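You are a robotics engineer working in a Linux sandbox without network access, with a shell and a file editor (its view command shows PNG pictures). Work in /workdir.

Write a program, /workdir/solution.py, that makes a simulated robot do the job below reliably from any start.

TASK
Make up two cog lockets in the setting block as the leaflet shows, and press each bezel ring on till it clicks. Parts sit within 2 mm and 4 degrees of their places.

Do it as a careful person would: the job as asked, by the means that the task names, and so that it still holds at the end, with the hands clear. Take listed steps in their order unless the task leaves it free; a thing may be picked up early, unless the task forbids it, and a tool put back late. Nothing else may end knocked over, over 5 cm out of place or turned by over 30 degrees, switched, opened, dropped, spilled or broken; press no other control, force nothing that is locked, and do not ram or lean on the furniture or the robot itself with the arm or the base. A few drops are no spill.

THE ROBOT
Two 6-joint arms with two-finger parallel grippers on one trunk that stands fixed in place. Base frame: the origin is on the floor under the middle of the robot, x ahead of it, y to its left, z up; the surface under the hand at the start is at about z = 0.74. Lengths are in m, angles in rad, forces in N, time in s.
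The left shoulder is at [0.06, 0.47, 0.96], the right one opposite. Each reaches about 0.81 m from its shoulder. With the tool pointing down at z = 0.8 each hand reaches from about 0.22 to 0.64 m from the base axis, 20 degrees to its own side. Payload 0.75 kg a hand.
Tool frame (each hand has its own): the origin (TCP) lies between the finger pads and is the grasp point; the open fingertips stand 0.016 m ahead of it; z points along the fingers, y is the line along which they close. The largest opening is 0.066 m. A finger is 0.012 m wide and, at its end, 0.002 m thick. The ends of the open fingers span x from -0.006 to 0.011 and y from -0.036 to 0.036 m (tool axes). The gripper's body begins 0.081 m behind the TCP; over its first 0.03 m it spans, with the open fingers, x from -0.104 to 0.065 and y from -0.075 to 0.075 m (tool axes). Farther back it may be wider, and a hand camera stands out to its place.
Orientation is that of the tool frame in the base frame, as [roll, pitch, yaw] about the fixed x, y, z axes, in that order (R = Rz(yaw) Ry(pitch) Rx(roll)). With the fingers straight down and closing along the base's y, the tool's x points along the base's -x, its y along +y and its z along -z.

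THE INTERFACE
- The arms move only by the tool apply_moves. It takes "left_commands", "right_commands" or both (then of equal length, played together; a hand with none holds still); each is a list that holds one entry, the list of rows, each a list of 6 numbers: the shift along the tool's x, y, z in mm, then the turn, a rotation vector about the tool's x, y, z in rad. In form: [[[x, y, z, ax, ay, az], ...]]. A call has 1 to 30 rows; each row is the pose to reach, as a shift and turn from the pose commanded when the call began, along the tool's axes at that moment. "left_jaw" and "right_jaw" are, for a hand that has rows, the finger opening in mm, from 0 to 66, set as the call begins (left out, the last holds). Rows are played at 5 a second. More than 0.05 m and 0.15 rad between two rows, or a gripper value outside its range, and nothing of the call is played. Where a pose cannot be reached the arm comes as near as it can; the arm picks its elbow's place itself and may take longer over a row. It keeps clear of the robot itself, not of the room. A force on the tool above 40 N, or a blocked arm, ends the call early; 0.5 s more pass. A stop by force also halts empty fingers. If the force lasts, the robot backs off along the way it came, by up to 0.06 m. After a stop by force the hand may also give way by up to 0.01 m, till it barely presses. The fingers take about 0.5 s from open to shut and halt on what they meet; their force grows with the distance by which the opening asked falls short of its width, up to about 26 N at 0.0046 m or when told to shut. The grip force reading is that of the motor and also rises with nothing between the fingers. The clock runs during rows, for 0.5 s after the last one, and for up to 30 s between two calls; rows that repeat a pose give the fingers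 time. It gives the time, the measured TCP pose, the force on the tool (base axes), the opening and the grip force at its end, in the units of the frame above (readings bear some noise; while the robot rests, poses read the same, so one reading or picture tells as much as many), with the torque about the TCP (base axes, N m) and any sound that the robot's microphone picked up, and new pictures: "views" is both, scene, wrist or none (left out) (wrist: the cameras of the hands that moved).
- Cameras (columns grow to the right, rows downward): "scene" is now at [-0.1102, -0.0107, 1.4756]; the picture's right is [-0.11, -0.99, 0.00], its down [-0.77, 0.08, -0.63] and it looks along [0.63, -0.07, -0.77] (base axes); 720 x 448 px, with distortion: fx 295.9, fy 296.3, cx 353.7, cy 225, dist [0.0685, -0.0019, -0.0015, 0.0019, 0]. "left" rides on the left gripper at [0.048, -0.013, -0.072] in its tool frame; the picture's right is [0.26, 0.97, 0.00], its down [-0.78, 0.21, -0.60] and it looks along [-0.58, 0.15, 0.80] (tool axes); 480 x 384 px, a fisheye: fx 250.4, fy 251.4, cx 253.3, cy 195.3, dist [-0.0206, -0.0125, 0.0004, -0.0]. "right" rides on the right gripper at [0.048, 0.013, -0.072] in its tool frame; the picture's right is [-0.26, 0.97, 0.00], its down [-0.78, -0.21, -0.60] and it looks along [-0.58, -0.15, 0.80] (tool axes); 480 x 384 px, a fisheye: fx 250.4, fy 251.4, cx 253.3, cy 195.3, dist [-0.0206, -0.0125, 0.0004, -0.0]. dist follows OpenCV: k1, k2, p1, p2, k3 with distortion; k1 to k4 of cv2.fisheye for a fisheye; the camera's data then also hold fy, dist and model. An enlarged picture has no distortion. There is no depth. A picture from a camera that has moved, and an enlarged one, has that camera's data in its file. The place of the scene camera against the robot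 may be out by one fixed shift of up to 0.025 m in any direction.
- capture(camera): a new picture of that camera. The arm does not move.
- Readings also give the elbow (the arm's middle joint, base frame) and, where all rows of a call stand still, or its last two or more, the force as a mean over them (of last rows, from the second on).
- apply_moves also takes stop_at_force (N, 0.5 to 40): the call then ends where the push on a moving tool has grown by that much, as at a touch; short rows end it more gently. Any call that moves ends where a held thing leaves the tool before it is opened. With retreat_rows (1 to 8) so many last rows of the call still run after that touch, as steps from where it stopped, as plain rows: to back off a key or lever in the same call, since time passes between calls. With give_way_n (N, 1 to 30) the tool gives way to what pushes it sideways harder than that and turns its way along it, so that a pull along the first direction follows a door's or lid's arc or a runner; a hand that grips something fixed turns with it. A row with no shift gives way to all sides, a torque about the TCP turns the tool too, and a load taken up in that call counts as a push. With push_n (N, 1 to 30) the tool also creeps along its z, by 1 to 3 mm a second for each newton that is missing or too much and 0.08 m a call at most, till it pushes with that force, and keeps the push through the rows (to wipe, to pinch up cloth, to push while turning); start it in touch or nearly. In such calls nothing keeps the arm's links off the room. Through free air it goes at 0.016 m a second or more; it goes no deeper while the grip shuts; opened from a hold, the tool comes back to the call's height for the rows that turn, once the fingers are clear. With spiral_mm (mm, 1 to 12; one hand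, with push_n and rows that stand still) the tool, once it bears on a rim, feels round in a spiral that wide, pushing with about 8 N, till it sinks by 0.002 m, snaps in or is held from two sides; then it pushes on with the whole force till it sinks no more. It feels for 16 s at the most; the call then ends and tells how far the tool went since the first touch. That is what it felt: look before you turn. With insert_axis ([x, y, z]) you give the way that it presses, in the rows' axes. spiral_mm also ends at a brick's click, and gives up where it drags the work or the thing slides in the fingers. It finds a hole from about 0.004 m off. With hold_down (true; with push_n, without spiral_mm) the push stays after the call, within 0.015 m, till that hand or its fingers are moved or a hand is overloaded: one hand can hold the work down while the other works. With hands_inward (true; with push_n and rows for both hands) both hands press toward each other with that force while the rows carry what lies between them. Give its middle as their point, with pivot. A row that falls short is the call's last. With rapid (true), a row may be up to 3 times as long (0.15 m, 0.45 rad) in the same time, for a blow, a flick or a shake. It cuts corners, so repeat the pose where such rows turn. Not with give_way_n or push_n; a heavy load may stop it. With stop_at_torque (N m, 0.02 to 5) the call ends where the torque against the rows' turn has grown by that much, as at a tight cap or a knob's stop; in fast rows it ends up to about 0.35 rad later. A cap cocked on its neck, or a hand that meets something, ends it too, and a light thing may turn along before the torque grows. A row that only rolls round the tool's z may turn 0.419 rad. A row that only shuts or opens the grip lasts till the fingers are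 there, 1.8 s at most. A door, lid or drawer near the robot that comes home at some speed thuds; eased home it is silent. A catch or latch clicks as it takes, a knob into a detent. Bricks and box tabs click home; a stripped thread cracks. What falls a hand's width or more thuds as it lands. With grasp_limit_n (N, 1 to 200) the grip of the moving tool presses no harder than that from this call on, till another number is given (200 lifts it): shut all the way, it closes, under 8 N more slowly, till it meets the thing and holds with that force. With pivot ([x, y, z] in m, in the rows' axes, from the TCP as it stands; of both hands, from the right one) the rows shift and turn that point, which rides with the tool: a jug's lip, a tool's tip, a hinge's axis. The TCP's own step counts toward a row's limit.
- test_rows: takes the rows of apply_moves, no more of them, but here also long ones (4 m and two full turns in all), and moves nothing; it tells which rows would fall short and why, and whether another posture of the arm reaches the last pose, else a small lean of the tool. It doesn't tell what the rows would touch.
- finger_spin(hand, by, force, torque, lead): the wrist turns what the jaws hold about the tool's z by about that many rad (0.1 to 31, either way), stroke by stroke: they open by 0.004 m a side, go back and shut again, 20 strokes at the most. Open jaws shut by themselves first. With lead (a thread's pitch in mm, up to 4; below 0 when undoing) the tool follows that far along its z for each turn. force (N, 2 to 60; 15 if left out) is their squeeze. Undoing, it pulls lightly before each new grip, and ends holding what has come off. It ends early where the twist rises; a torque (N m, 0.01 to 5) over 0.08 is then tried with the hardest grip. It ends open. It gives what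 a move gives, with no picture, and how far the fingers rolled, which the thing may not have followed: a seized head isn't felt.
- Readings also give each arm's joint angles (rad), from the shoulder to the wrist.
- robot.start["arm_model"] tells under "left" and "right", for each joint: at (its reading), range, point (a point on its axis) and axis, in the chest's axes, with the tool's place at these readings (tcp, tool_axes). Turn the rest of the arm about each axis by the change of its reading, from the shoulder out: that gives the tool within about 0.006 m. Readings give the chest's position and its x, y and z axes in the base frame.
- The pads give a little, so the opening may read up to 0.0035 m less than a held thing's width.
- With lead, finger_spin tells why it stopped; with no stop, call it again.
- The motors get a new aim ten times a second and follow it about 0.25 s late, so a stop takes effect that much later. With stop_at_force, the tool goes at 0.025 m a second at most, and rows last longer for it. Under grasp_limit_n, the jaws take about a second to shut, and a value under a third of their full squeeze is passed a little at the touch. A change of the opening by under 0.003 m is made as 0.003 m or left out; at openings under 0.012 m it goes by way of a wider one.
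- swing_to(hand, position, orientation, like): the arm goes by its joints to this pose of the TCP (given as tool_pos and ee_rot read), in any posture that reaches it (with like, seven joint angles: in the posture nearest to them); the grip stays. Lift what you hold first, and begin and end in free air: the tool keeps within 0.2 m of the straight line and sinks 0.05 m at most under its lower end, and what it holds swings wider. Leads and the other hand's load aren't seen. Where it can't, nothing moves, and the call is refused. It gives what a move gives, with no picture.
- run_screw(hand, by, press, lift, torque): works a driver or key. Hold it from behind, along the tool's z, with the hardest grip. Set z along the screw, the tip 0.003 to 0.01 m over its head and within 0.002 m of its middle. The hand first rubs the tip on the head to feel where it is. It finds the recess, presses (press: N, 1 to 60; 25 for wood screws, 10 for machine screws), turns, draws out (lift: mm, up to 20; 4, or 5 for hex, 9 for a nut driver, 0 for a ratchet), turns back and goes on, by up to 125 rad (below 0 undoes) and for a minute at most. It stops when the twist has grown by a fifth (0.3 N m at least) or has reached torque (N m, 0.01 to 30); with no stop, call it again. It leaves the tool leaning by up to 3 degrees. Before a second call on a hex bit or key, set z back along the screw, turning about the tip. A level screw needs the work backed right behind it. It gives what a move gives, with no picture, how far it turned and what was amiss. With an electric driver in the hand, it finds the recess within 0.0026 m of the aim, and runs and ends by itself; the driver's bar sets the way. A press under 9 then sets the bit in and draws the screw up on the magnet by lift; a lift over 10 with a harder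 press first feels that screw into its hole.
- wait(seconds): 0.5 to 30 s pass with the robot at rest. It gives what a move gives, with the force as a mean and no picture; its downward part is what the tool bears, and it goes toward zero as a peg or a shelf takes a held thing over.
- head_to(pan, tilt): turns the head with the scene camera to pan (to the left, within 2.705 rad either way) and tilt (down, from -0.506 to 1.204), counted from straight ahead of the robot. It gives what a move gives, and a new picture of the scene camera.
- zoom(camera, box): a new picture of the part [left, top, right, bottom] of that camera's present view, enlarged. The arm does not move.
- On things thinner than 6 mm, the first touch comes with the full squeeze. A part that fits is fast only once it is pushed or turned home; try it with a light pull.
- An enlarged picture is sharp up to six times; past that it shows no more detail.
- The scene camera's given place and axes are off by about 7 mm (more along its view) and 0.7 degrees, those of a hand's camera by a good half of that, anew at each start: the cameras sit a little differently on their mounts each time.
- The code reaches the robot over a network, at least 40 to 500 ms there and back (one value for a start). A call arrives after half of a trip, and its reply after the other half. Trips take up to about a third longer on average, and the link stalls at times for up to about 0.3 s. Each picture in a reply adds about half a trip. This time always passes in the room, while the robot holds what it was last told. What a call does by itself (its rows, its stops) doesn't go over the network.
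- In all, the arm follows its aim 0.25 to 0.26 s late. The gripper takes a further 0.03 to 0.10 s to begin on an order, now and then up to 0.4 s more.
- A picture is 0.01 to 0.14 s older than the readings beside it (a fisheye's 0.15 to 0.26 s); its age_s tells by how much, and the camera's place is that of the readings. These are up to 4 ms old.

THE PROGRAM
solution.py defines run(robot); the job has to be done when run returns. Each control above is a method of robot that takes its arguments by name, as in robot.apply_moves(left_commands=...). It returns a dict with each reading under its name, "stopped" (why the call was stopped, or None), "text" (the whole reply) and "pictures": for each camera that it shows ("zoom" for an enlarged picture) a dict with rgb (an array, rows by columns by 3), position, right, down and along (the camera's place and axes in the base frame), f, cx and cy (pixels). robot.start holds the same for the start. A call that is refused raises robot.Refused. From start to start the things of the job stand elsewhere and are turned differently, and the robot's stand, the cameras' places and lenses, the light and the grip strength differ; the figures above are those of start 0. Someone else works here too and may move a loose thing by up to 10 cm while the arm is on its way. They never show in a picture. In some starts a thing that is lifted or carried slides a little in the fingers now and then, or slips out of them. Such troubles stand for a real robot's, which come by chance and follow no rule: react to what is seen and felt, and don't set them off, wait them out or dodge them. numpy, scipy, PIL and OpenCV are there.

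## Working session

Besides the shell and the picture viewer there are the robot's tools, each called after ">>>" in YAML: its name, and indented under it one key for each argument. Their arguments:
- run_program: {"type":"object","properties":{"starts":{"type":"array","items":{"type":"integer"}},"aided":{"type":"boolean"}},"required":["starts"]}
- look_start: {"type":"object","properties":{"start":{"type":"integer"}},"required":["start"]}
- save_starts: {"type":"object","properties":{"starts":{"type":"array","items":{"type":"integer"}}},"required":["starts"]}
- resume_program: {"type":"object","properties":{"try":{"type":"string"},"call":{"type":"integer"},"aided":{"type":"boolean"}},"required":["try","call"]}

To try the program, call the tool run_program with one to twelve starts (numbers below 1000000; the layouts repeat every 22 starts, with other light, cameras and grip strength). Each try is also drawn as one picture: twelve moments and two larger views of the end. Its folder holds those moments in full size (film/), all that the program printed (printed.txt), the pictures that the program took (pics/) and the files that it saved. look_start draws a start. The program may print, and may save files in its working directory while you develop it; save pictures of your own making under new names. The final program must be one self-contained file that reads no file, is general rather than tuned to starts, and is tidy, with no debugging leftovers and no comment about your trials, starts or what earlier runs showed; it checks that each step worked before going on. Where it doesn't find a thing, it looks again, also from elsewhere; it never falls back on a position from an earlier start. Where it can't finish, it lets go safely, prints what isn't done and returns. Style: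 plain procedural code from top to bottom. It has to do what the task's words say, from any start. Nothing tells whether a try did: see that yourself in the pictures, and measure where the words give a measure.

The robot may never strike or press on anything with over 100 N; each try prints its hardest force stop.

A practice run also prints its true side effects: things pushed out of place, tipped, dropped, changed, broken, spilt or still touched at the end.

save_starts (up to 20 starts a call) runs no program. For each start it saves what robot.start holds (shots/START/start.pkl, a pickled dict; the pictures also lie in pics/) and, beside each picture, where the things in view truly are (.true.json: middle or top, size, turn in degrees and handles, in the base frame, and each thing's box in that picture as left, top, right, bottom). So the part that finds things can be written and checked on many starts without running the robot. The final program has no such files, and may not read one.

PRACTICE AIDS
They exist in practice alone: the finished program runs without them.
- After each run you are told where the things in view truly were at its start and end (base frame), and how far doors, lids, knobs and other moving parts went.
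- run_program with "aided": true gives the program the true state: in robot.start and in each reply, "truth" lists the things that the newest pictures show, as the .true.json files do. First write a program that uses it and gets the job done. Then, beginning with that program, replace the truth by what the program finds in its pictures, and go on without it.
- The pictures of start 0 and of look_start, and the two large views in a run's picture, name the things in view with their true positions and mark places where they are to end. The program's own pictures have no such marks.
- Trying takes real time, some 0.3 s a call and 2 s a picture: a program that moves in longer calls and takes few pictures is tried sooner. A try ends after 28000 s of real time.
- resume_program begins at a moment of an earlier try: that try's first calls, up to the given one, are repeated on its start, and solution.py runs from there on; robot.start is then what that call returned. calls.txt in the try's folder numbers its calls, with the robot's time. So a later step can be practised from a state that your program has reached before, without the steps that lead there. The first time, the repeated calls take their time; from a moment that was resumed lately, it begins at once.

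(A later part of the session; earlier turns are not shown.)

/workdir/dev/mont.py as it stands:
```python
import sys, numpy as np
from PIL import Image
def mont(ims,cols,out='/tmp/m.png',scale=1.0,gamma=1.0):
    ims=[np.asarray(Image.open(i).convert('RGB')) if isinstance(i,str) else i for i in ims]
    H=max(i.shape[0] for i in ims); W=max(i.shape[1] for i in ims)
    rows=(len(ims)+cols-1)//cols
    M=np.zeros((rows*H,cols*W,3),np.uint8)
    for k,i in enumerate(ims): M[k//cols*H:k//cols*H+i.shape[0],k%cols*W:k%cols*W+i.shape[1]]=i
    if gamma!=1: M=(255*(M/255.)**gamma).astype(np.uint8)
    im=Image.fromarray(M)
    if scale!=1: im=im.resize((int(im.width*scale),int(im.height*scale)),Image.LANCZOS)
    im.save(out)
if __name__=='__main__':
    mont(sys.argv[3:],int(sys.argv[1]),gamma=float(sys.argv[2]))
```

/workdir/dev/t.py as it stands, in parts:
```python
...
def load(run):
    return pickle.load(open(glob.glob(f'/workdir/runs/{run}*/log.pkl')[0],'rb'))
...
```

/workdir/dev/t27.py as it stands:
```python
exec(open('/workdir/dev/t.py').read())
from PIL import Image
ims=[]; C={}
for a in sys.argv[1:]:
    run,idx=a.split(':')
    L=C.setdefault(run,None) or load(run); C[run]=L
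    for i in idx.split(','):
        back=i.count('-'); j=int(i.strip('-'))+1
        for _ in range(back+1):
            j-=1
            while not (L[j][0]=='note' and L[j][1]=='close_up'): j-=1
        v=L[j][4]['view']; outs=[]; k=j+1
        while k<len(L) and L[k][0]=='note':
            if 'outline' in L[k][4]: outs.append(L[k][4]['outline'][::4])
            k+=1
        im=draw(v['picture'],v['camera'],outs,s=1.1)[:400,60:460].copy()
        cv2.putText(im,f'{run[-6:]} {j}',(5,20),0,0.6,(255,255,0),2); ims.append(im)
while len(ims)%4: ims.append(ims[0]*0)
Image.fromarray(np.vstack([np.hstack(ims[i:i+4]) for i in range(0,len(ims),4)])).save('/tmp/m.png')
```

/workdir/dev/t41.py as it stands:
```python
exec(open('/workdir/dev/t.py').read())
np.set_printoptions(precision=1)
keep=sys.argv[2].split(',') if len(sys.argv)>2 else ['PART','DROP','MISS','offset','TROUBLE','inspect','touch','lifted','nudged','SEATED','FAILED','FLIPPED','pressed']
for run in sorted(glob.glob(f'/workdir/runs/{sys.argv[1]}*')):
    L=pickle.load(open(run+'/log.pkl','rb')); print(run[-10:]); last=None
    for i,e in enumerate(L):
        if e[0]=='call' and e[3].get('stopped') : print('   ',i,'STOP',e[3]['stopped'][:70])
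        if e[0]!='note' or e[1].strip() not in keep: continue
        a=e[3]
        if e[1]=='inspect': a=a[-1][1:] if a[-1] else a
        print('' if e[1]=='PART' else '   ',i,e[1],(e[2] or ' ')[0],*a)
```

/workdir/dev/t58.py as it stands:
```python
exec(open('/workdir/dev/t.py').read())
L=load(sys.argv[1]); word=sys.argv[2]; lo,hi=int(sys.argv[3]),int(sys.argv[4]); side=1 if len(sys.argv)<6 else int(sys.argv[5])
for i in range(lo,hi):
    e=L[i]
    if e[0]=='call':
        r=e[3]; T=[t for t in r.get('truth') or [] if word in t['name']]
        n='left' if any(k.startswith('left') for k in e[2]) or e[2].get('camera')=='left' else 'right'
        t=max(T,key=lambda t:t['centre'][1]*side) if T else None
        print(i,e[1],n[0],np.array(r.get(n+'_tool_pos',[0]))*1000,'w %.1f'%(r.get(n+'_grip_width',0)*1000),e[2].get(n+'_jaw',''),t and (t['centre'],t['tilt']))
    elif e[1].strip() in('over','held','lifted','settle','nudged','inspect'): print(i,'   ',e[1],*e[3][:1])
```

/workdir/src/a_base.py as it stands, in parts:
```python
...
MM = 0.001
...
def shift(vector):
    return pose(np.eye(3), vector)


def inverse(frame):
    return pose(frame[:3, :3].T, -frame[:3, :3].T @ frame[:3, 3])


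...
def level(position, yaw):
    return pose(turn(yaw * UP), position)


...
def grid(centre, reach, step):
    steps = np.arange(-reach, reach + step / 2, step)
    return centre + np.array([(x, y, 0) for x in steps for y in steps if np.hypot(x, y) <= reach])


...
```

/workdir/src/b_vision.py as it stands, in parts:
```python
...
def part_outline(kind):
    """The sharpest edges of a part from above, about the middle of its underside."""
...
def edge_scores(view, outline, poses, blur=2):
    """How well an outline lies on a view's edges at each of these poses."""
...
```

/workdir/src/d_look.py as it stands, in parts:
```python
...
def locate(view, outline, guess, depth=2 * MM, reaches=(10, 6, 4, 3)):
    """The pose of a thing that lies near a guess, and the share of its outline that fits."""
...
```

```bash
cd /workdir && python3 dev/t41.py 034_start89 DROP,TROUBLE,leads,find_part,SLID,slide,grip,choose,lifted,FAILED | awk '/DROP.*lens/{f=1} f' | cut -c1-200 | sed -n 1,32p; python3 dev/t41.py 034_start90 DROP,TROUBLE,leads,find_part,SLID,slide,grip,lifted,FAILED | awk '/DROP/{f=1} f' | cut -c1-200 | sed -n 1,75p
```

```text
    1124 DROP l lens 1 way 0.5 [45.  90.8 75.5]
    1125 TROUBLE   dropped for practice
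    1137 choose r 0.35 [0.5]
    1143 choose r 0.35 [0.5 0.5]
    1162 choose r 0.47 [0.5]
    1170 choose l 0.63 [-0.5]
    1177 choose l 0.35 [-0.5]
    1182 leads   [ 0.7 84.  96.   9. ] [  0.4 -48.   48.   23. ] [  0.4 -51.  -12.   21.2] [83.  95.   9.5]
    1184 choose r 0.63 [0.5]
    1202 find_part   lens 0.65 0.97 [82.6 94.6 11.1] 0
    1205 choose l 0.59 [-0.4 -0.7]
    1229 find_part   lens 0.65 0.79 [83.1 94.2 11.3] 0
    1230 grip l [82.2 94.5 11.1] 3.2 ('lens', [83.0, 50.0, -21.5], -52, 180)
    1236 TROUBLE   the left arm was stopped: out of reach
    1250 choose r 0.35 [0.5]
    1256 choose r 0.35 [0.5 0.5]
    1273 choose r 0.47 [0.5]
    1281 choose l 0.63 [-0.5]
    1288 choose l 0.35 [-0.5]
    1293 leads   [ 0.7 84.  96.   9. ] [  0.4 -48.   48.   23. ] [  0.4 -51.  -12.   21.2] [83.  95.   9.5]
    1295 choose r 0.63 [0.5]
    1315 find_part   lens 0.63 0.96 [82.5 94.8 11. ] 0
    1318 choose l 0.59 [-0.4 -0.7]
    1340 find_part   lens 0.65 0.75 [83.1 94.1 11. ] 0
    1341 grip l [82.2 94.5 10.9] 3.2 ('lens', [83.0, 50.0, -21.5], -52, 180)
    1351 TROUBLE   the left arm was stopped: out of reach
    1365 choose r 0.35 [0.5]
    1371 choose r 0.35 [0.5 0.5]
    1388 choose r 0.47 [0.5]
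    1395 choose l 0.63 [-0.5]
    1402 choose l 0.35 [-0.5]
    1407 leads   [ 0.7 84.  96.   9. ] [  0.4 -48.  -24.   23. ] [ 0.4 81.  -3.   9. ] [83.  95.   9.5]
    285 DROP r disc -1 way 0.18 [   1.3 -192.6   70.1]
    286 TROUBLE   dropped for practice
    341 leads   [   0.9    3.  -193.     9. ] [  0.4 -51.  -37.   21.1] [  0.4  72.  -13.    9. ] [   3.  -192.     8.5]
    360 find_part   disc 1.0 1.0 [   2.5 -192.6    8.8] 0
    554   slide r [-88.7  22.8   0. ] 9.0 [-3.7, -2.0, 11.5]
    556   slide r [-83.5  22.2   0. ] 9.3 [9.2, 2.0, 4.2]
    558   slide r [-68.2  19.2   0. ] 9.1 [9.7, 2.4, 3.0]
    560   slide r [-54.   15.6   0. ] 9.0 [9.7, 2.1, 3.7]
    562   slide r [-39.   11.3   0. ] 8.7 [8.6, 2.2, 3.8]
    564   slide r [-26.1   8.2   0. ] 8.7 [8.2, 1.9, 3.8]
    566   slide r [-11.3   3.1   0. ] 8.7 [8.2, 1.5, 3.7]
    568   slide r [-6.1  0.8  0. ] 8.5 [8.6, 1.1, 5.3]
    570   slide r [ 0.4 -0.6  0. ] 8.5 [7.3, 2.1, 2.4]
    573 SLID   [   2.5 -192.6    8.8] [ -84.4 -169.3    6.2] [ -83.  -168.     6.5] ('disc', [-83.0, -123.0, -24.5], 2, 19)
    594 find_part   disc 1.0 0.87 [ -82.  -167.9    5.4] 18
    595 grip r [ -83.1 -167.8    6.2] -0.1 ('disc', [-83.0, -123.0, -24.5], 2, 19)
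    596 TROUBLE   there is no room for the fingers by the disc
    653 leads   [   0.8  -81.  -169.     6.9] [  0.5 -51.  -37.   21.1] [   0.4  168.  -196.     0. ] [ -83.  -168.     6.5]
    672 find_part   disc 1.0 0.91 [ -82.1 -168.5    6.1] 19
    692 find_part   disc 0.98 0.86 [ -81.9 -168.4    6. ] 18
    693 grip r [ -83.1 -168.3    4.6] 2.2 ('disc', [-83.0, -123.0, -24.5], 2, 19)
    716 lifted r [1.9 0.  0.4] 0.3 0.84 39.2 ('disc', [-81.0, -122.0, -23.5], 2, 21)
    717 STOP stopped in row 3 (right hand): the held thing left the tool; the comma
    718 TROUBLE   the right arm was stopped: stopped in row 3 (right hand): the held thing left the tool; th
    782 leads   [   0.8  -81.  -169.     6.9] [  0.4 -54.  -37.   20.5] [ 0.4 78.  -7.   9. ] [ -82.  -168.     6.5]
    801 find_part   disc 1.0 0.95 [ -81.4 -168.9    5.4] 19
    821 find_part   disc 0.97 0.87 [ -81.4 -168.9    6.1] 18
    822 grip r [ -82.5 -168.9    4.6] 2.2 ('disc', [-82.0, -123.0, -24.5], 1, 19)
    835 lifted r [1.6 0.  0.1] 0.5 0.91 39.2 ('disc', [-82.0, -123.0, -24.5], 2, 20)
    836 STOP stopped in row 3 (right hand): the held thing left the tool; the comma
    837 TROUBLE   the right arm was stopped: stopped in row 3 (right hand): the held thing left the tool; th
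    897 leads   [   0.8  -81.  -172.     6.9] [  0.4 -51.  -37.   21.1] [   0.4  168.  -199.     0. ] [ -83.  -171.     6.5]
    916 find_part   disc 1.0 0.92 [ -81.7 -172.     5.8] 19
    936 find_part   disc 0.97 0.9 [ -81.9 -172.1    6.3] 20
    937 grip r [ -83.1 -172.     4.6] 2.3 ('disc', [-83.0, -126.0, -24.5], -1, 19)
    956 lifted r [2.1 0.1 1.4] -0.1 0.83 39.2 ('disc', [-81.0, -124.0, -22.5], 4, 20)
    1075 find_part   disc 1.0 1.0 [-15.3 224.8  20.5] 0
    1076 grip l [-16.2 225.3  13.5] 8.0 ('disc', [-15.0, 180.0, -10.5], 0, 0)
    1093 lifted l [-0.8  0.   5.9] -0.1 1.0 39.2 ('disc', [-15.0, 181.0, -9.5], 0, 0)
    1234 find_part   cog 0.28 1.0 [ 96.9 -66.2  20.7] 0
    1235 grip r [ 96.  -66.5  14.2] 8.5 ('cog', [97.0, -20.0, -10.0], 0, 0)
    1248 lifted r [ 1.3 -0.   6.6] 0.3 0.89 37.8 ('cog', [97.0, -21.0, -10.0], 0, 0)
    1252 DROP r cog -1 way 0.21 [ 84.1 -59.6  62. ]
    1253 TROUBLE   dropped for practice
    1307 leads   [  0.9  63.  -43.    9. ] [  0.6  54.  -55.   20.3] [  0.5 -51.  -40.   21.3] [ 63. -43.   9.]
    1328 find_part   cog 0.33 0.6 [ 62.9 -43.3   9.4] 0
    1349 find_part   cog 0.32 0.29 [ 61.7 -54.2   9.1] 0
    1368 find_part   cog 0.3 0.25 [-51.1 -39.6  19.7] 37
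    1387 find_part   cog 0.37 0.17 [  2.5 -42.2  40.5] 11
    1410 find_part   cog 0.3 0.18 [ 97.6 -65.   21.1] 0
    1411 TROUBLE   the cog was not found
    1470 leads   [  0.9  63.  -43.    9. ] [  0.5  54.  -55.   20.3] [  0.5 -51.  -37.   21.3] [ 63. -43.   9.]
    1489 find_part   cog 0.18 0.6 [ 63.3 -43.1   9.3] 0
    1510 find_part   cog 0.27 0.27 [ 53.  -55.8  20. ] 36
    1535 find_part   cog 0.32 0.22 [ -1.1 -49.3  43.5] 10
    1554 find_part   cog 0.32 0.19 [-50.9 -36.4  20.1] 38
    1575 find_part   cog 0.33 0.21 [ 96.8 -65.4  20.8] 0
    1576 TROUBLE   the cog was not found
    1631 leads   [  0.9  63.  -43.    9. ] [  0.5  54.  -55.   20.3] [  0.5 -54.  -40.   20.3] [ 63. -43.   9.]
    1652 find_part   cog 0.27 0.61 [ 63.3 -43.    9.5] 0
    1677 find_part   cog 0.25 0.26 [ 53.1 -55.5  20.2] 37
    1696 find_part   cog 0.3 0.19 [  2.  -44.5  43. ] 9
    1715 find_part   cog 0.28 0.18 [-52.7 -40.   19.8] 38
    1734 find_part   cog 0.27 0.27 [ 92.6 -50.3  17.5] 29
    1735 TROUBLE   the cog was not found
    1790 leads   [  0.9  63.  -43.    9. ] [  0.6  54.  -55.   20.3] [  0.5 -54.  -40.   20.3] [ 63. -43.   9.]
    1811 find_part   cog 0.3 0.61 [ 63.3 -43.1   9.4] 0
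    1832 find_part   cog 0.3 0.26 [ 53.  -55.7  19.6] 38
    1851 find_part   cog 0.28 0.15 [ -3.9 -43.5  41.7] 10
    1870 find_part   cog 0.23 0.17 [-54.1 -39.8  19.4] 37
    1891 find_part   cog 0.33 0.2 [ 90.5 -63.2  20.8] 0
    1892 TROUBLE   the cog was not found
    1949 leads   [  0.9  63.  -43.    9. ] [  0.6  54.  -55.   20.3] [  0.5 -51.  -40.   21.3] [ 63. -43.   9.]
    1970 find_part   cog 0.28 0.61 [ 63.1 -43.2   9.5] 0
    1993 find_part   cog 0.23 0.26 [ 53.1 -56.   20.3] 36
```

```bash
cd /workdir && python3 dev/t27.py 034_start88:751,914,940,1037 034_start90:1328,1489,594,716 && python3 - <<'E'
exec(open('/workdir/dev/t.py').read())
L=load('034_start90')
for i in (1253,1328,1489):
    T=[e[3]['truth'] for e in L[:i] if e[0]=='call' and e[3].get('truth')][-1]
    print([(t['centre'],t['tilt'],t['yaw']) for t in T if 'cog' in t['name']])
L=load('034_start88')
T=[e[3]['truth'] for e in L[:940] if e[0]=='call' and e[3].get('truth')][-1]
print([(t['centre'],t['tilt'],t['yaw']) for t in T if 'cog' in t['name']])
L=load('034_start89')
for i in range(1204,1237):
    e=L[i]
    if e[0]=='call' and e[1]=='apply_moves': print(i,e[3].get('left_joint angles'),e[3]['text'][:300] if 'reach' in e[3]['text'] else '')
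    elif e[0]=='note': print(i,e[1],*e[3][:3])
E
```

```text
[([0.579, -0.035, 0.762], 0, -90.0), ([0.545, -0.143, 0.75], 180, -162.0)]
[([0.579, -0.035, 0.762], 0, -90.0), ([0.545, -0.143, 0.75], 180, -162.0)]
[([0.579, -0.035, 0.762], 0, -90.0), ([0.545, -0.143, 0.75], 180, -162.0)]
[([0.553, -0.02, 0.756], 18, -87.0), ([0.482, -0.145, 0.778], 0, -90.0)]
1204 plan 1.4
1205 choose 0.59 [-0.37 -0.71]
1206 [0.183, 0.096, 0.0, 2.002, -0.197, 0.723, -2.747] 
1207 [0.183, 0.096, 0.0, 2.004, -0.197, 0.723, -2.747] 
1208 [0.182, 0.094, 0.0, 2.004, -0.197, 0.723, -2.747] 
1209 [0.182, 0.094, 0.0, 2.004, -0.197, 0.723, -2.747] 
1210 [0.747, 1.075, 0.0, 0.677, -0.278, 0.979, -2.573] 
1211 [0.796, 1.161, 0.0, 0.562, -0.284, 1.002, -2.557] 
1213 look [0.99 0.55] [ -1.47   5.72 -10.52] [-0.36  0.73 -0.88]
1214 [0.803, 1.234, 0.0, 0.506, -0.314, 0.984, -2.517] 
1215    settle [ 2.56  1.14 -1.29] [ 0.    4.84  7.22 -6.53 -9.01  7.25]
1216 [0.803, 1.218, 0.0, 0.532, -0.3, 0.97, -2.527] 
1217    settle [-0.18 -0.14 -0.34] [  0.   -13.04  38.21   3.92 -26.95   0.48]
1219 look [0.99 0.  ] [-1.66  0.31 -0.45] [-0.02 -0.03 -0.12]
1221 close_up
1222   locate 0.65 [83.03 94.18 10.14] -0.0
1223   locate 0.74 [83.1  94.17 11.06] -0.0
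1224   locate 0.79 [83.11 94.17 11.33] -0.0
1225   locate 0.72 [83.11 94.17 11.03] -0.0
1226   locate 0.72 [83.11 94.18 11.03] -0.0
1227   locate 0.78 [83.11 94.17 11.08] -0.0
1228   locate 0.77 [83.1  94.17 11.07] -0.0
1229 find_part lens 0.65 0.79
1230 grip [82.18 94.53 11.15] 3.2 ('lens', [83.0, 50.0, -21.5], -52, 180)
1231 [0.803, 1.225, 0.0, 0.524, -0.304, 0.974, -2.529] 
1232    settle [-2.01  0.81 -2.59] [  0.   -14.14  40.31   3.03 -28.5    1.16]
1233 [0.803, 1.229, 0.0, 0.513, -0.311, 0.983, -2.52] 
1234    settle [-0.81  1.48 -1.11] [  0.    -0.8    7.54   0.84 -11.59   2.97]
1235 [0.803, 1.236, 0.0, 0.438, -0.298, 1.019, -2.534] time_s: 1109.7
left_tool_pos: [0.5741, 0.0088, 0.7994]
left_ee_rot: [-3.136, -0.529, -0.295]
left_contact_force: [1.7, -2.1, 0.3]
left_moment: [-0.12, -0.12, 0.05]
left_grip_width: 0.0488
left_gripper_force: 0.1
left_joint angles: [0.803, 1.236, 0.0, 0.438, -0.298, 1.019, -2.534]
left_elbow: [0.2698
1236 TROUBLE the left arm was stopped: out of reach
```

View /tmp/m.png

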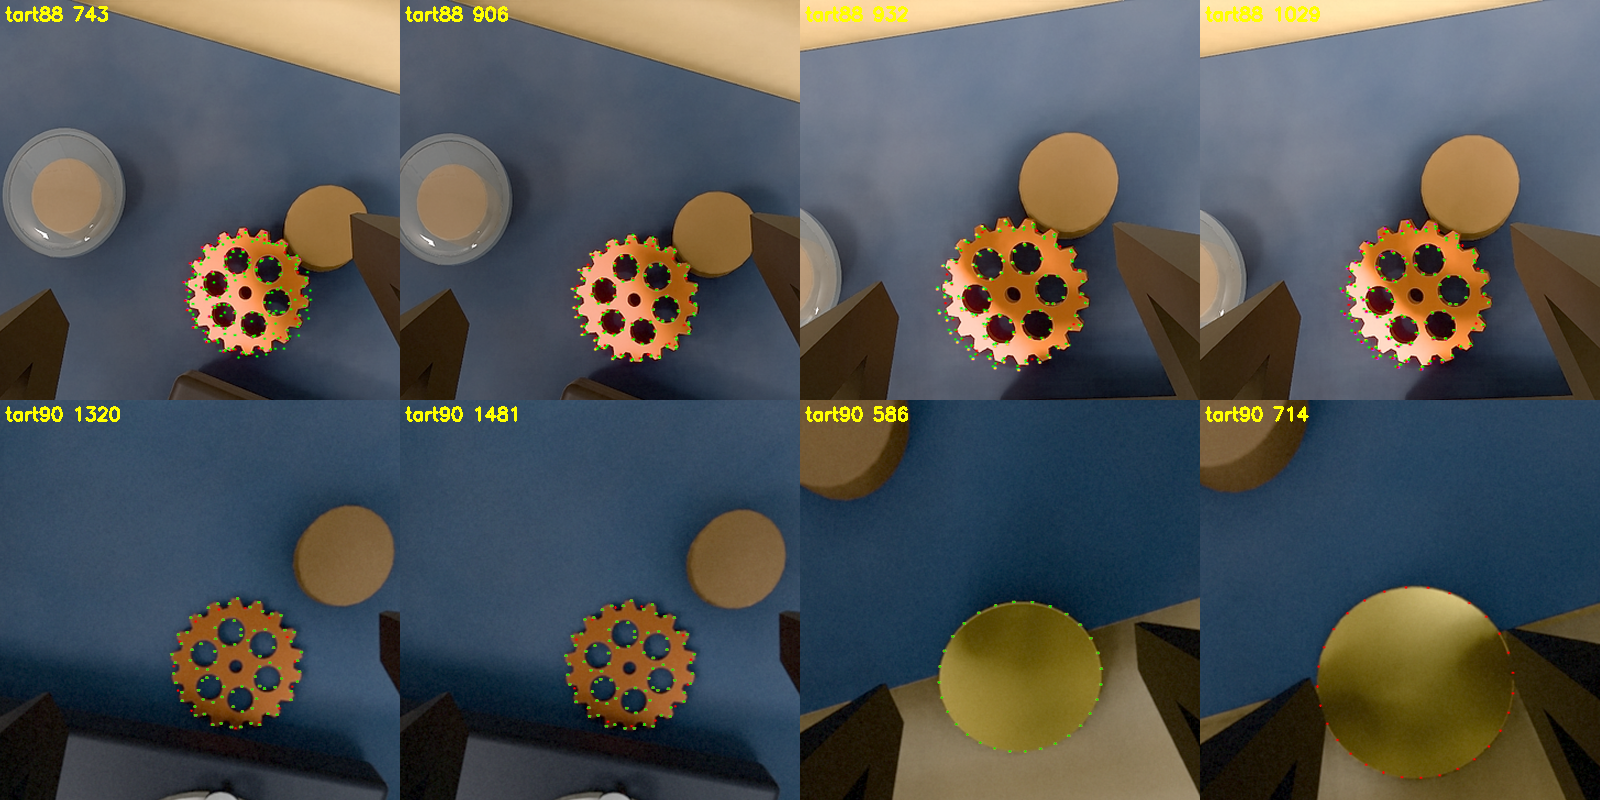

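```bash
cd /workdir && python3 dev/t41.py 034_start91 DROP,TROUBLE,leads,find_part,SLID,slide,grip,lifted,FAILED,inspect,nudged,pressed | awk '/DROP/{f=1} f' | cut -c1-200 | grep -v "tilt" | sed -n '1,22p;48,100p'; python3 dev/t41.py 034_start89 DROP,TROUBLE,leads,find_part,SLID,slide,grip,lifted,FAILED,inspect,nudged,pressed | awk '/DROP/{f=1} f' | cut -c1-200 | sed -n 1,45p; cat dev/finds.py
```

```text
    61 DROP r case -1 way 0.94 [  2.1 -61.4  69.1]
    62 TROUBLE   dropped for practice
    96 inspect   [0.6, -18.9, 3.3] -1 0
    119 leads   [   0.4  162.  -166.     5.5] [   0.4  162.  -136.     5.5] [   0.4  162.  -151.     5.5] [  0.6 -63.9  34.3]
    140 find_part   case 0.89 0.97 [  0.9 -64.7  34.6] 0
    162 find_part   case 0.9 0.96 [  0.8 -64.4  34.7] 0
    163 grip r [ -0.2 -64.8  32.7] 9.4 ('case', [0.6, -18.9, 3.3], -1, 0)
    174 lifted r [-0.7  0.1  1. ] -1.3 0.94 50.5 ('case', [0.6, -18.9, 3.3], -1, 0)
    209 inspect   [-0.4, 0.0, 0.3] 0 0
    237 find_part   case 0.95 1.0 [-15.2 144.9  18.7] 0
    238 grip r [-16.1 144.4  16.7] 9.4 ('case', [-15.4, 100.0, -11.7], 0, 0)
    255 lifted r [-0.1  0.1  2.1] -1.1 1.0 50.3 ('case', [-15.4, 101.1, -11.7], -1, 0)
    256 STOP stopped in row 4 (right hand): the held thing left the tool; the comma
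    257 TROUBLE   the right arm was stopped: stopped in row 4 (right hand): the held thing left the tool; th
    292 inspect   [-11.4, 106.2, -11.7] -2 0
    316 leads   [  0.7 -12.  150.   18.4] [ 0.5 78.  -3.   9. ] [  0.4  75.  -18.    9. ] [-11.4 151.2  19.3]
    337 find_part   case 0.58 1.0 [-14.1 156.   15.2] 9
    363 find_part   case 0.53 0.73 [-11.  152.8  17.8] 10
    364 grip r [-11.8 152.9  12.4] 9.4 ('case', [-11.4, 106.2, -11.7], -2, 0)
    383 lifted r [-0.9  1.4  6.5] -5.3 0.75 50.3 ('case', [-12.4, 108.0, -11.7], 0, 0)
    387 DROP r case 1 way 0.82 [-0.7 71.6 59.6]
    388 TROUBLE   dropped for practice
    943 lifted r [-0.9 -0.1  7.1] 0.1 0.89 37.8 ('cog', [97.0, -20.0, -10.0], 0, 0)
    963 DROP r cog -1 hover 0.84 [  5.2 -46.8  47.5]
    964 TROUBLE   dropped for practice
    997 inspect   [0.0, 0.0, 6.0] -1 0
    1028 find_part   cog 0.3 1.0 [96.5 65.  21.6] 0
    1029 grip r [95.6 64.5 15.1] 8.5 ('cog', [97.0, 20.0, -10.0], 0, 0)
    1040 lifted r [ 0.  -0.1  6.7] -0.1 0.95 37.6 ('cog', [97.0, 20.0, -10.0], 0, 0)
    1073 inspect   [1.0, 0.0, 6.0] 0 0
    1104 find_part   lens 0.9 0.88 [  80.  -145.    21.5] 0
    1105 grip r [  79.  -145.2   15.5] 9.0 ('lens', [80.0, -100.0, -9.5], 0, 0)
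    1114 lifted r [ 0.6 -0.   6.2] 0.4 0.95 39.3 ('lens', [80.0, -101.0, -9.5], 0, 0)
    1147 inspect   [0.0, 1.0, 8.5] 14 0
    1180 find_part   lens 0.97 0.98 [ 79.8 144.6  21.1] 0
    1181 grip l [ 78.9 145.1  15.1] 9.0 ('lens', [80.0, 100.0, -9.5], 0, 0)
    1198 lifted l [1.5 0.1 7.3] -0.5 1.0 39.1 ('lens', [80.0, 100.0, -9.5], 0, 0)
    1225 inspect   [1.0, -1.0, 8.5] -12 0
    1259 find_part   bezel 0.68 1.0 [  79.5 -227.8   21.2] 0
    1260 grip r [  78.5 -227.8   18.2] 8.5 ('bezel', [80.0, -183.0, -9.7], 0, 0)
    1275 lifted r [-1.4 -0.1  2.2] 0.1 0.94 50.4 ('bezel', [80.0, -182.0, -9.7], 0, 0)
    1277 STOP stopped in row 7 (right hand): the held thing left the tool; the comma
    1278 TROUBLE   the right arm was stopped: stopped in row 7 (right hand): the held thing left the tool; th
    1313 inspect   [42.0, -84.0, -21.7] 11 0
    1334 leads   [   0.8   42.  -130.     9. ] [   0.4  162.  -202.     5.2] [   0.4  162.  -178.     5.2] [  42.  -129.     9.3]
    1355 find_part   bezel 0.18 0.07 [  42.  -128.7    9. ] 0
    1376 find_part   bezel 0.4 0.48 [ -1.  -45.5  42.3] 7
    1397 find_part   bezel 0.23 0.32 [  80.4 -225.9   24.1] 12
    1418 find_part   bezel 0.1 0.07 [ 161.9 -202.     5.2] 10
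    1439 find_part   bezel 0.1 0.08 [ 161.8 -178.1    5.2] 10
    1440 TROUBLE   the bezel was not found
    1475 inspect   [31.0, -113.0, -21.7] 10 0
    1497 leads   [   0.8   30.  -157.     9. ] [   0.4  162.  -190.     5.2] [  0.4  81.  -16.    9. ] [  31.  -158.     9.3]
    1516 find_part   bezel 1.0 0.02 [  29.1 -157.1    9. ] 0
    1536 find_part   bezel 0.98 0.04 [  31.8 -155.4    9. ] 0
    1537 grip r [  31.  -158.2   10.2] 4.7 ('bezel', [31.0, -113.0, -21.7], 10, 0)
    1546 lifted r [ 1.   0.  -0.5] 0.2 0.22 50.5 ('bezel', [31.0, -112.0, -21.7], 10, 0)
    1617 inspect   [0.0, 0.0, 9.3] 23 0
    1644 pressed r snap [-1.13, -1.04, 22.78] ('bezel', [0.0, 0.0, 7.3], 23, 0)
    1679 find_part   bezel 0.8 1.0 [ 79.5 227.3  21.4] 0
    1680 grip l [ 78.5 227.7  18.4] 8.5 ('bezel', [80.0, 183.0, -9.7], 0, 0)
    1691 lifted l [ 1.1 -0.   3.8] -0.7 1.0 50.5 ('bezel', [80.0, 184.0, -9.7], 0, 0)
    1726 inspect   [0.0, 0.0, 9.3] -17 0
    1754 pressed r snap [-1.9, -2.32, 19.21] ('bezel', [1.0, 0.0, 7.3], -16, 0)
    164 DROP r case 1 hover 0.77 [-3.  43.8 40.7]
    165 TROUBLE   dropped for practice
    200 inspect   [0.6, 0.0, 0.3] 0 0
    229 find_part   disc 1.0 1.0 [ -15.4 -225.1   20.8] 0
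    230 grip r [ -16.4 -225.2   13.8] 8.0 ('disc', [-15.0, -180.0, -10.5], 0, 0)
    239 lifted r [-0.4 -0.1  7.5] -0.1 1.0 39.2 ('disc', [-16.0, -182.0, -10.5], -1, 0)
    306 inspect   [0.0, 0.0, 4.5] 18 0
    338 find_part   disc 1.0 1.0 [-15.3 224.8  20.4] 0
    339 grip l [-16.2 225.3  13.4] 8.0 ('disc', [-15.0, 180.0, -10.5], 0, 0)
    352 lifted l [0.  0.  6.2] 0.2 0.05 39.2 ('disc', [-16.0, 177.0, -9.5], -1, 0)
    356 DROP l disc 1 way 0 [-11.8 216.7  61.6]
    357 TROUBLE   dropped for practice
    391 inspect   [1.0, 161.0, -15.5] -3 20
    414 leads   [  0.7   0.  207.   16.1] [  0.5 -51.  -24.   21.1] [ 0.4 72.  -9.   9. ] [  1.  206.   15.5]
    435 find_part   disc 1.0 0.86 [  0.3 205.9  15. ] 20
    457 find_part   disc 1.0 0.93 [  0.5 205.7  15.1] 19
    458 grip l [ -0.2 206.   10.2] 3.7 ('disc', [1.0, 161.0, -15.5], -3, 20)
    483 lifted l [-0.8  0.   3.2] 1.2 0.09 38.5 ('disc', [0.0, 160.0, -15.5], -6, 20)
    484 STOP stopped in row 4 (left hand): the held thing left the tool; the comman
    485 TROUBLE   the left arm was stopped: stopped in row 4 (left hand): the held thing left the tool; the 
    520 inspect   [0.0, 157.0, -15.5] -8 19
    542 leads   [  0.8   0.  201.   15.8] [  0.5 -51.  -21.   21.1] [  0.4 -51.   48.   21.1] [  0.  202.   15.5]
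    563 find_part   disc 1.0 0.87 [ -1.1 202.5  14.6] 19
    586 find_part   disc 1.0 0.97 [ -1.1 202.5  15.3] 18
    587 grip l [ -1.3 203.3  10.2] 4.4 ('disc', [0.0, 157.0, -15.5], -8, 19)
    604 lifted l [ 3.4 -0.2  5.6] 0.6 0.9 39.2 ('disc', [-2.0, 156.0, -15.5], -9, 19)
    672 inspect   [0.0, 0.0, 4.5] 27 0
    705 find_part   cog 0.32 1.0 [ 96.9 -65.7  20.9] 0
    706 grip r [ 95.9 -66.   14.4] 8.5 ('cog', [97.0, -20.0, -10.0], 0, 0)
    725 lifted r [2.  0.  7.7] 0.5 0.92 37.7 ('cog', [98.0, -22.0, -9.0], 1, 0)
    796 inspect   [0.0, 0.0, 6.0] 0 0
    827 find_part   cog 0.28 1.0 [96.5 65.2 21.4] 0
    828 grip r [95.6 64.8 14.9] 8.5 ('cog', [97.0, 20.0, -10.0], 0, 0)
    843 lifted r [ 1.4 -0.   9. ] 0.5 0.96 37.7 ('cog', [98.0, 19.0, -10.0], 0, 0)
    912 inspect   [0.0, 1.0, 6.0] 0 0
    943 find_part   lens 0.98 0.99 [  79.7 -145.1   21.4] 0
    944 grip r [  78.7 -145.3   15.4] 9.0 ('lens', [80.0, -100.0, -9.5], 0, 0)
    957 lifted r [ 1.  -0.1  6.9] -0.1 1.0 39.2 ('lens', [80.0, -102.0, -9.5], 1, 0)
    1044 inspect   [1.0, -6.0, 11.5] 16 9
    1072 nudged r [-1.1  0.1 12.4] 38.9 93
    1077 inspect   [0.0, -1.0, 8.5] 17 0
    1108 find_part   lens 0.93 0.93 [ 79.9 144.6  21.2] 0
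    1109 grip l [ 79.  145.1  15.2] 9.0 ('lens', [80.0, 100.0, -9.5], 0, 0)
    1120 lifted l [0.5 0.  7.3] 0.1 0.34 39.2 ('lens', [80.0, 100.0, -9.5], 0, 0)
    1124 DROP l lens 1 way 0.5 [45.  90.8 75.5]
exec(open('/workdir/dev/loose.py').read())
import os
def finds(*pats):
    """close-ups in which a part was sought: tag kind view near reach job truth"""
    for run in sorted(sum((glob.glob(f'/workdir/runs/{a}*') for a in pats),[])):
        c=run+'/finds.pkl'; name=run.split('/')[-1].replace('start','')
        if not os.path.exists(c):
            L=pickle.load(open(run+'/log.pkl','rb')); out=[]; job=dict(board=np.eye(4),block=np.eye(4),taken=set(),done=set()); T=None; tr=None
            for i,e in enumerate(L):
                if e[0]!='note': continue
                if e[1]=='PART': kind,side=e[3][:2]; T=level(stand_place(kind,side),0); tr=(kind,0,0,0); fresh=True; job=dict(job,taken=job['taken']|{(kind,side)})
                if e[1]=='close_up': v=e[4]['view']
                if e[1]=='survey': job,T,tr=e[4]['job'],e[4]['truth'],e[3][2]; fresh=False
                if e[1]=='loose': out.append(dict(tag=f'{name}:{i}',kind=kind,view=v,near=e[4]['truth'][:3,3]+[0.003,-0.003,0],reach=0.012,job=job,truth=e[4]['truth'],tilt=tr[3],fresh=False))
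                if e[1]=='find_part':
                    near=e[4].get('near', v['hand'][:3,3]*[1,1,0]); out.append(dict(tag=f'{name}:{i}',kind=kind,view=v,near=near,reach=e[4].get('reach',0.012+0.016*(np.hypot(near[0],abs(near[1])-0.045)<0.006)),job=e[4].get('job',job),truth=T,tilt=tr[3],fresh=fresh))
            pickle.dump(out,open(c,'wb'))
        yield from pickle.load(open(c,'rb'))
```

```bash
cd /workdir && python3 dev/t27.py 034_start91:1355,1376,1516,1546 034_start89:352,483,1120,1202 && python3 dev/t58.py 034_start91 bezel 1334 1470 -1 | grep -v settle | awk '{k=$0; sub(/^.*\(\[/,"",k); if (k!=last) print; last=k}' | head -20
```

```text
1337 apply_moves r [ 516.1 -233.5  835.1] w 65.7 66.0 ([0.524, -0.229, 0.752], 0)
1340 apply_moves r [ 521.  -227.7  819.2] w 65.7  ([0.513, -0.258, 0.752], 0)
```

View /tmp/m.png

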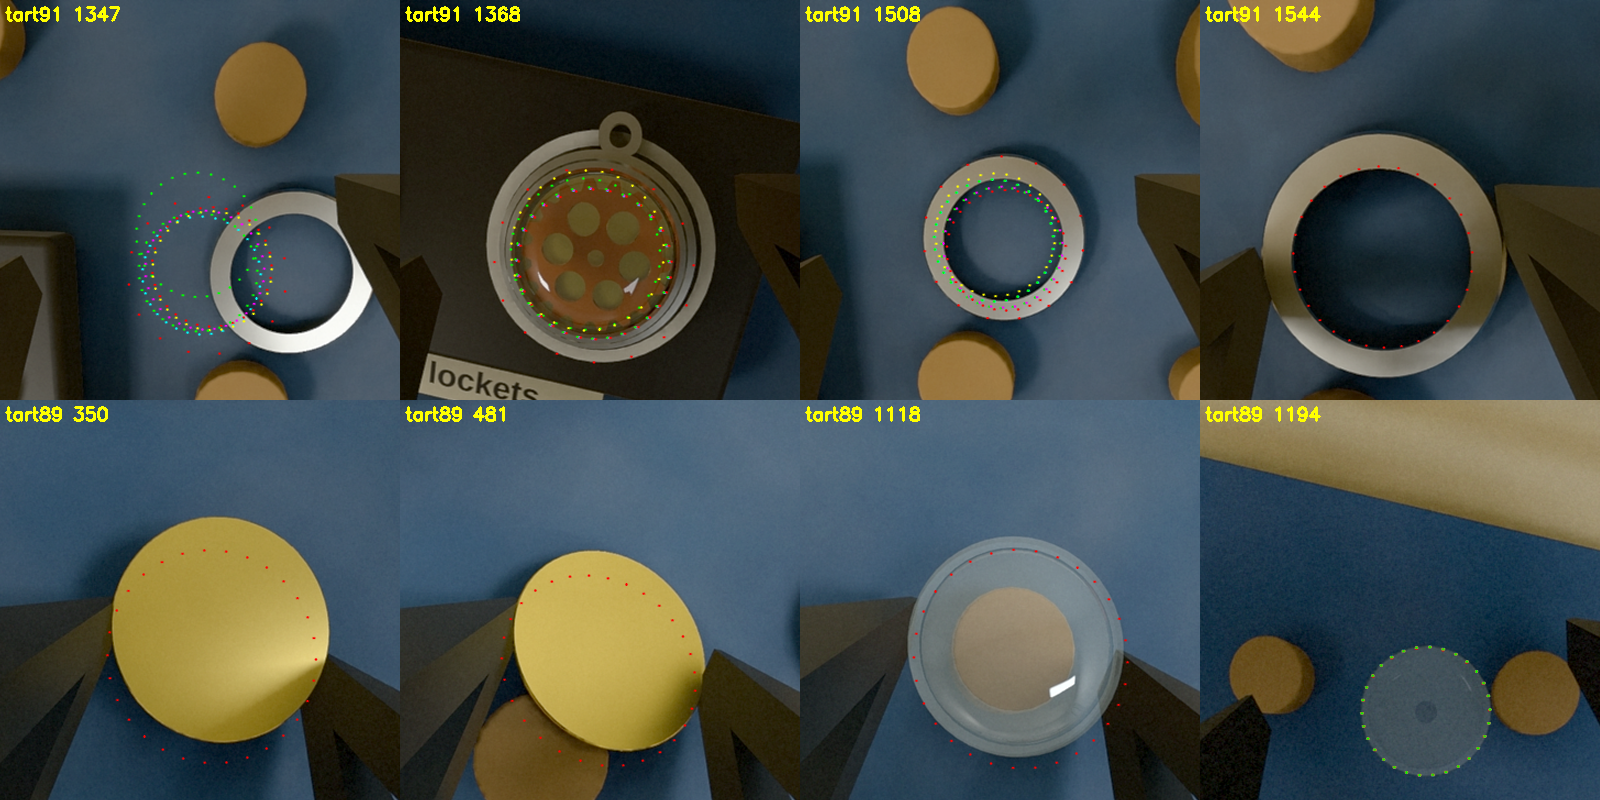

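```bash
cd /workdir && cat > dev/t72.py <<'E'
exec(open('/workdir/dev/t.py').read())
import os
np.set_printoptions(precision=1)
for run in sorted(sum((glob.glob(f'/workdir/runs/{a}*') for a in sys.argv[1:]),[])):
    L=pickle.load(open(run+'/log.pkl','rb')); out={'l':[],'r':[]}
    for i,e in enumerate(L):
        if e[0]!='note': continue
        if e[1]=='PART': kind=e[3][0]
        if e[1]=='close_up': v=e[4]['view']
        if e[1]=='find_part': lying=level(e[3][3]*MM,0); tilt=e[3][4]
        if e[1]=='lifted' and tilt==0 and lying[2,3]>0.017 and lying[2,3]<0.023:
            X=part_outline(kind); poses=np.array([shift(d)@lying for d in grid(np.zeros(3),9*MM,0.7*MM)])
            g=poses[edge_scores(v,X,poses).argmax()]; f,s=locate(v,X,g)
            d=(inverse(v['hand'])@f)[:3,3]/MM; p=(inverse(v['hand'])@lying)[:3,3]/MM
            out[e[2][0]].append('%s %.1f,%.1f,%.1f%s'%(kind[:2],*(d-p*[1,0,1]),'' if s>0.8 else '(%.1f)'%s))
    for a in 'rl': print(run[-11:],a,' | '.join(out[a]),flush=True)
E
python3 dev/t72.py 029 030 031 034
```

```text
029_start50 r ca 0.6,0.2,-0.2 | di 0.1,-0.2,-0.4 | co 2.2,-0.0,0.7 | le 0.8,-0.1,-0.0 | be 0.4,0.0,0.1
029_start50 l ca 0.0,-0.1,0.1 | di 0.5,0.1,0.3 | co 0.2,0.1,0.5 | le -0.3,0.1,0.6 | be -0.2,-0.0,-0.3
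029_start51 r ca 0.1,0.1,-0.2 | ca 0.7,0.1,-0.1 | di -0.1,-0.2,-0.4 | co 0.5,-0.0,-0.5 | co 0.7,-0.0,-0.1 | le 0.4,-0.1,0.2 | be 0.4,-0.0,0.1
029_start51 l di 0.5,0.1,-0.2 | le 0.9,0.2,0.1 | be 0.6,0.1,-0.2
029_start52 r ca 2.1,0.2,0.5 | di 0.4,-0.1,0.2 | co 0.4,-0.0,-0.0 | le 0.4,-0.0,-0.3 | be 0.1,0.0,0.1
029_start52 l ca -0.6,-0.2,-0.3 | di -0.1,0.1,-0.6 | co -0.2,0.0,-0.9 | le 0.2,-0.0,0.9 | be 0.1,-0.1,-0.3
029_start53 r ca 0.0,0.1,-0.0 | ca 0.1,0.1,0.1 | di -0.0,-0.1,0.2 | co -0.0,-0.0,-0.5 | co -0.2,-0.0,0.2 | le -0.3,-0.1,0.3 | be -0.1,0.1,-0.0
029_start53 l di 1.3,0.1,0.3 | le 0.4,0.2,0.0 | be 0.6,0.1,0.9
029_start54 r ca 1.1,0.1,0.2 | ca 0.8,0.1,0.1 | di 0.9,-0.1,0.0 | co 0.7,0.0,-0.4 | co 0.9,0.0,0.4 | le 0.7,-0.0,0.4 | be 0.7,0.0,0.3
029_start54 l di -0.8,0.1,0.1 | le -0.0,0.2,0.8 | be -0.1,0.1,0.2
029_start55 r ca -0.9,0.1,0.1 | di -1.2,-0.1,-0.0 | co -1.1,-0.0,-0.6 | le -1.0,0.0,0.1 | be -1.1,-0.1,0.2
029_start55 l ca -0.3,-0.1,0.1 | di 0.1,0.0,0.0 | co -0.1,0.0,-0.0 | le 0.7,0.0,1.4 | be 0.1,-0.0,-0.1
029_start66 r ca -0.0,0.2,-0.7 | ca -0.0,0.1,-0.2 | di -0.6,-0.2,-0.1 | co 0.3,-0.0,-1.0 | co 1.2,-0.0,0.4 | le -0.6,-0.1,-1.1 | be -0.2,-0.0,0.1
029_start66 l di -2.5,0.0,-0.4 | le -1.6,0.2,-0.7 | be -1.3,0.0,-0.4
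029_start67 r ca -0.5,0.0,-0.0 | ca -1.5,0.1,-0.4 | di -0.5,-0.1,0.0 | co -0.6,-0.0,-0.2 | co -0.2,-0.1,0.0 | le -0.9,-0.2,0.2 | be -1.2,-0.1,0.3
029_start67 l di 6.1,0.1,3.2 | le 2.7,0.1,0.5 | be 2.3,0.0,0.6
029_start68 r ca -1.2,0.1,-1.3 | ca -0.6,0.1,-0.2 | di -1.8,-0.2,-0.2 | co -0.6,-0.0,-0.2 | co -0.1,-0.0,0.4 | le 0.2,-0.1,0.2 | be -0.9,-0.0,0.1
029_start68 l di -1.1,0.0,-0.3 | le -0.4,0.1,0.2 | be -0.9,-0.1,-0.3
029_start69 r ca -0.8,0.2,0.1 | ca -1.0,0.2,0.1 | di -1.1,-0.1,0.3 | co -1.1,-0.0,-0.3 | co -1.4,-0.0,0.2 | le -1.1,-0.0,0.3 | be -0.8,0.0,0.1
029_start69 l di -1.5,0.0,-0.1 | le -1.0,0.1,-0.0
029_start70 r ca 0.4,0.2,0.2 | ca 0.8,0.2,0.3 | di 1.3,-0.0,0.1 | co 1.0,0.1,-0.4 | co 0.9,0.0,0.2 | le 0.9,-0.0,0.3 | be 1.0,0.0,0.2
029_start70 l di 0.4,-0.0,0.3 | le 0.1,0.1,0.1 | be -0.1,-0.0,0.4
029_start71 r ca -0.5,0.1,-0.1 | ca -0.4,0.1,-0.3 | di -1.4,-0.1,0.1 | co 0.3,-0.0,-0.3 | co -0.7,-0.1,-0.0 | le -0.5,-0.1,0.0 | be -0.6,0.0,-0.1
029_start71 l di 0.9,0.0,0.4 | le 0.2,0.1,0.3 | be 0.2,-0.0,0.3
030_start72 r ca 1.6,0.1,-0.0 | di 0.1,-0.0,-1.1 | co 0.4,-0.1,0.3 | le 0.7,-0.1,0.3 | be 0.5,-0.0,-0.1
030_start72 l ca 0.5,-0.2,0.5 | di -0.8,0.0,-0.3 | co -0.6,-0.0,-0.1 | le -0.3,0.0,-0.0 | be 0.2,-0.0,-0.4
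030_start73 r ca 0.8,0.1,0.3 | ca 0.8,0.1,0.4 | di -0.0,-0.1,0.1 | co 0.3,-0.1,-0.3 | co 0.5,-0.1,-0.1 | le 0.6,-0.1,0.0 | be 0.4,-0.0,-0.1
030_start73 l di 2.0,0.1,0.5 | le 1.8,0.2,0.2 | be 1.6,-0.0,0.5
031_start74 r ca 0.2,0.1,-0.3
031_start74 l ca -0.8,-0.1,-0.2
031_start75 r ca 0.1,0.2,-0.1 | ca -0.3,0.2,-0.2 | di -0.6,-0.1,0.1 | co -0.4,0.1,-0.3 | co -0.3,0.0,-0.3 | le -0.1,-0.0,-0.1 | be -0.2,0.1,-0.0
031_start75 l di 0.5,0.0,0.3 | le -0.4,0.0,0.7 | be 1.4,-0.1,1.0
031_start76 r ca 0.6,0.0,0.0 | ca -0.2,0.1,-0.3 | di 1.0,-0.2,-0.3 | co -0.0,-0.0,-0.6 | co 0.8,-0.0,0.2 | le 0.1,-0.1,-0.2 | be 0.2,-0.0,0.2
031_start76 l di -0.8,0.0,0.2
031_start77 r ca -1.2,0.2,0.1 | di -0.8,-0.0,0.2 | co -0.8,-0.0,0.3 | le -1.4,0.0,0.5 | be -1.4,-0.0,0.2
031_start77 l ca 0.2,-0.2,0.2
034_start88 r ca 0.2,0.0,-0.1 | ca 0.8,0.1,0.0 | di 0.4,-0.2,0.5 | co 0.8,-0.1,-0.2 | co 0.1,-0.1,-0.3 | le 0.3,-0.1,0.2 | be -0.7,-0.1,-0.1
034_start88 l di -0.7,0.1,0.3
034_start89 r ca -0.8,0.1,-0.1 | ca -0.9,0.1,0.0 | di -1.8,-0.1,0.0 | co 0.1,0.0,0.3 | co -0.8,-0.0,0.3 | le -0.6,-0.1,0.1 | be -0.0,-0.0,0.4
034_start89 l di 6.9,-0.2,2.4(0.6) | le 2.3,0.2,0.1
034_start90 r ca -0.5,0.1,-0.0 | di -1.8,-0.1,0.1 | co -0.1,-0.0,-0.3 | co -0.5,-0.0,0.4
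034_start90 l ca -0.0,-0.1,0.1 | di -1.1,0.0,0.0 | le -0.3,0.1,0.8 | be -0.5,0.0,0.1
034_start91 r ca -1.3,0.1,-0.1 | ca -0.9,0.1,0.1 | di -1.1,-0.2,-0.1 | co -1.3,-0.1,-0.3 | co -1.1,-0.1,0.4 | le -1.4,-0.0,-0.4 | be -1.1,-0.1,-0.0
034_start91 l di -0.6,0.1,-0.5 | le -0.9,0.1,0.0 | be -0.9,-0.0,-0.4
```

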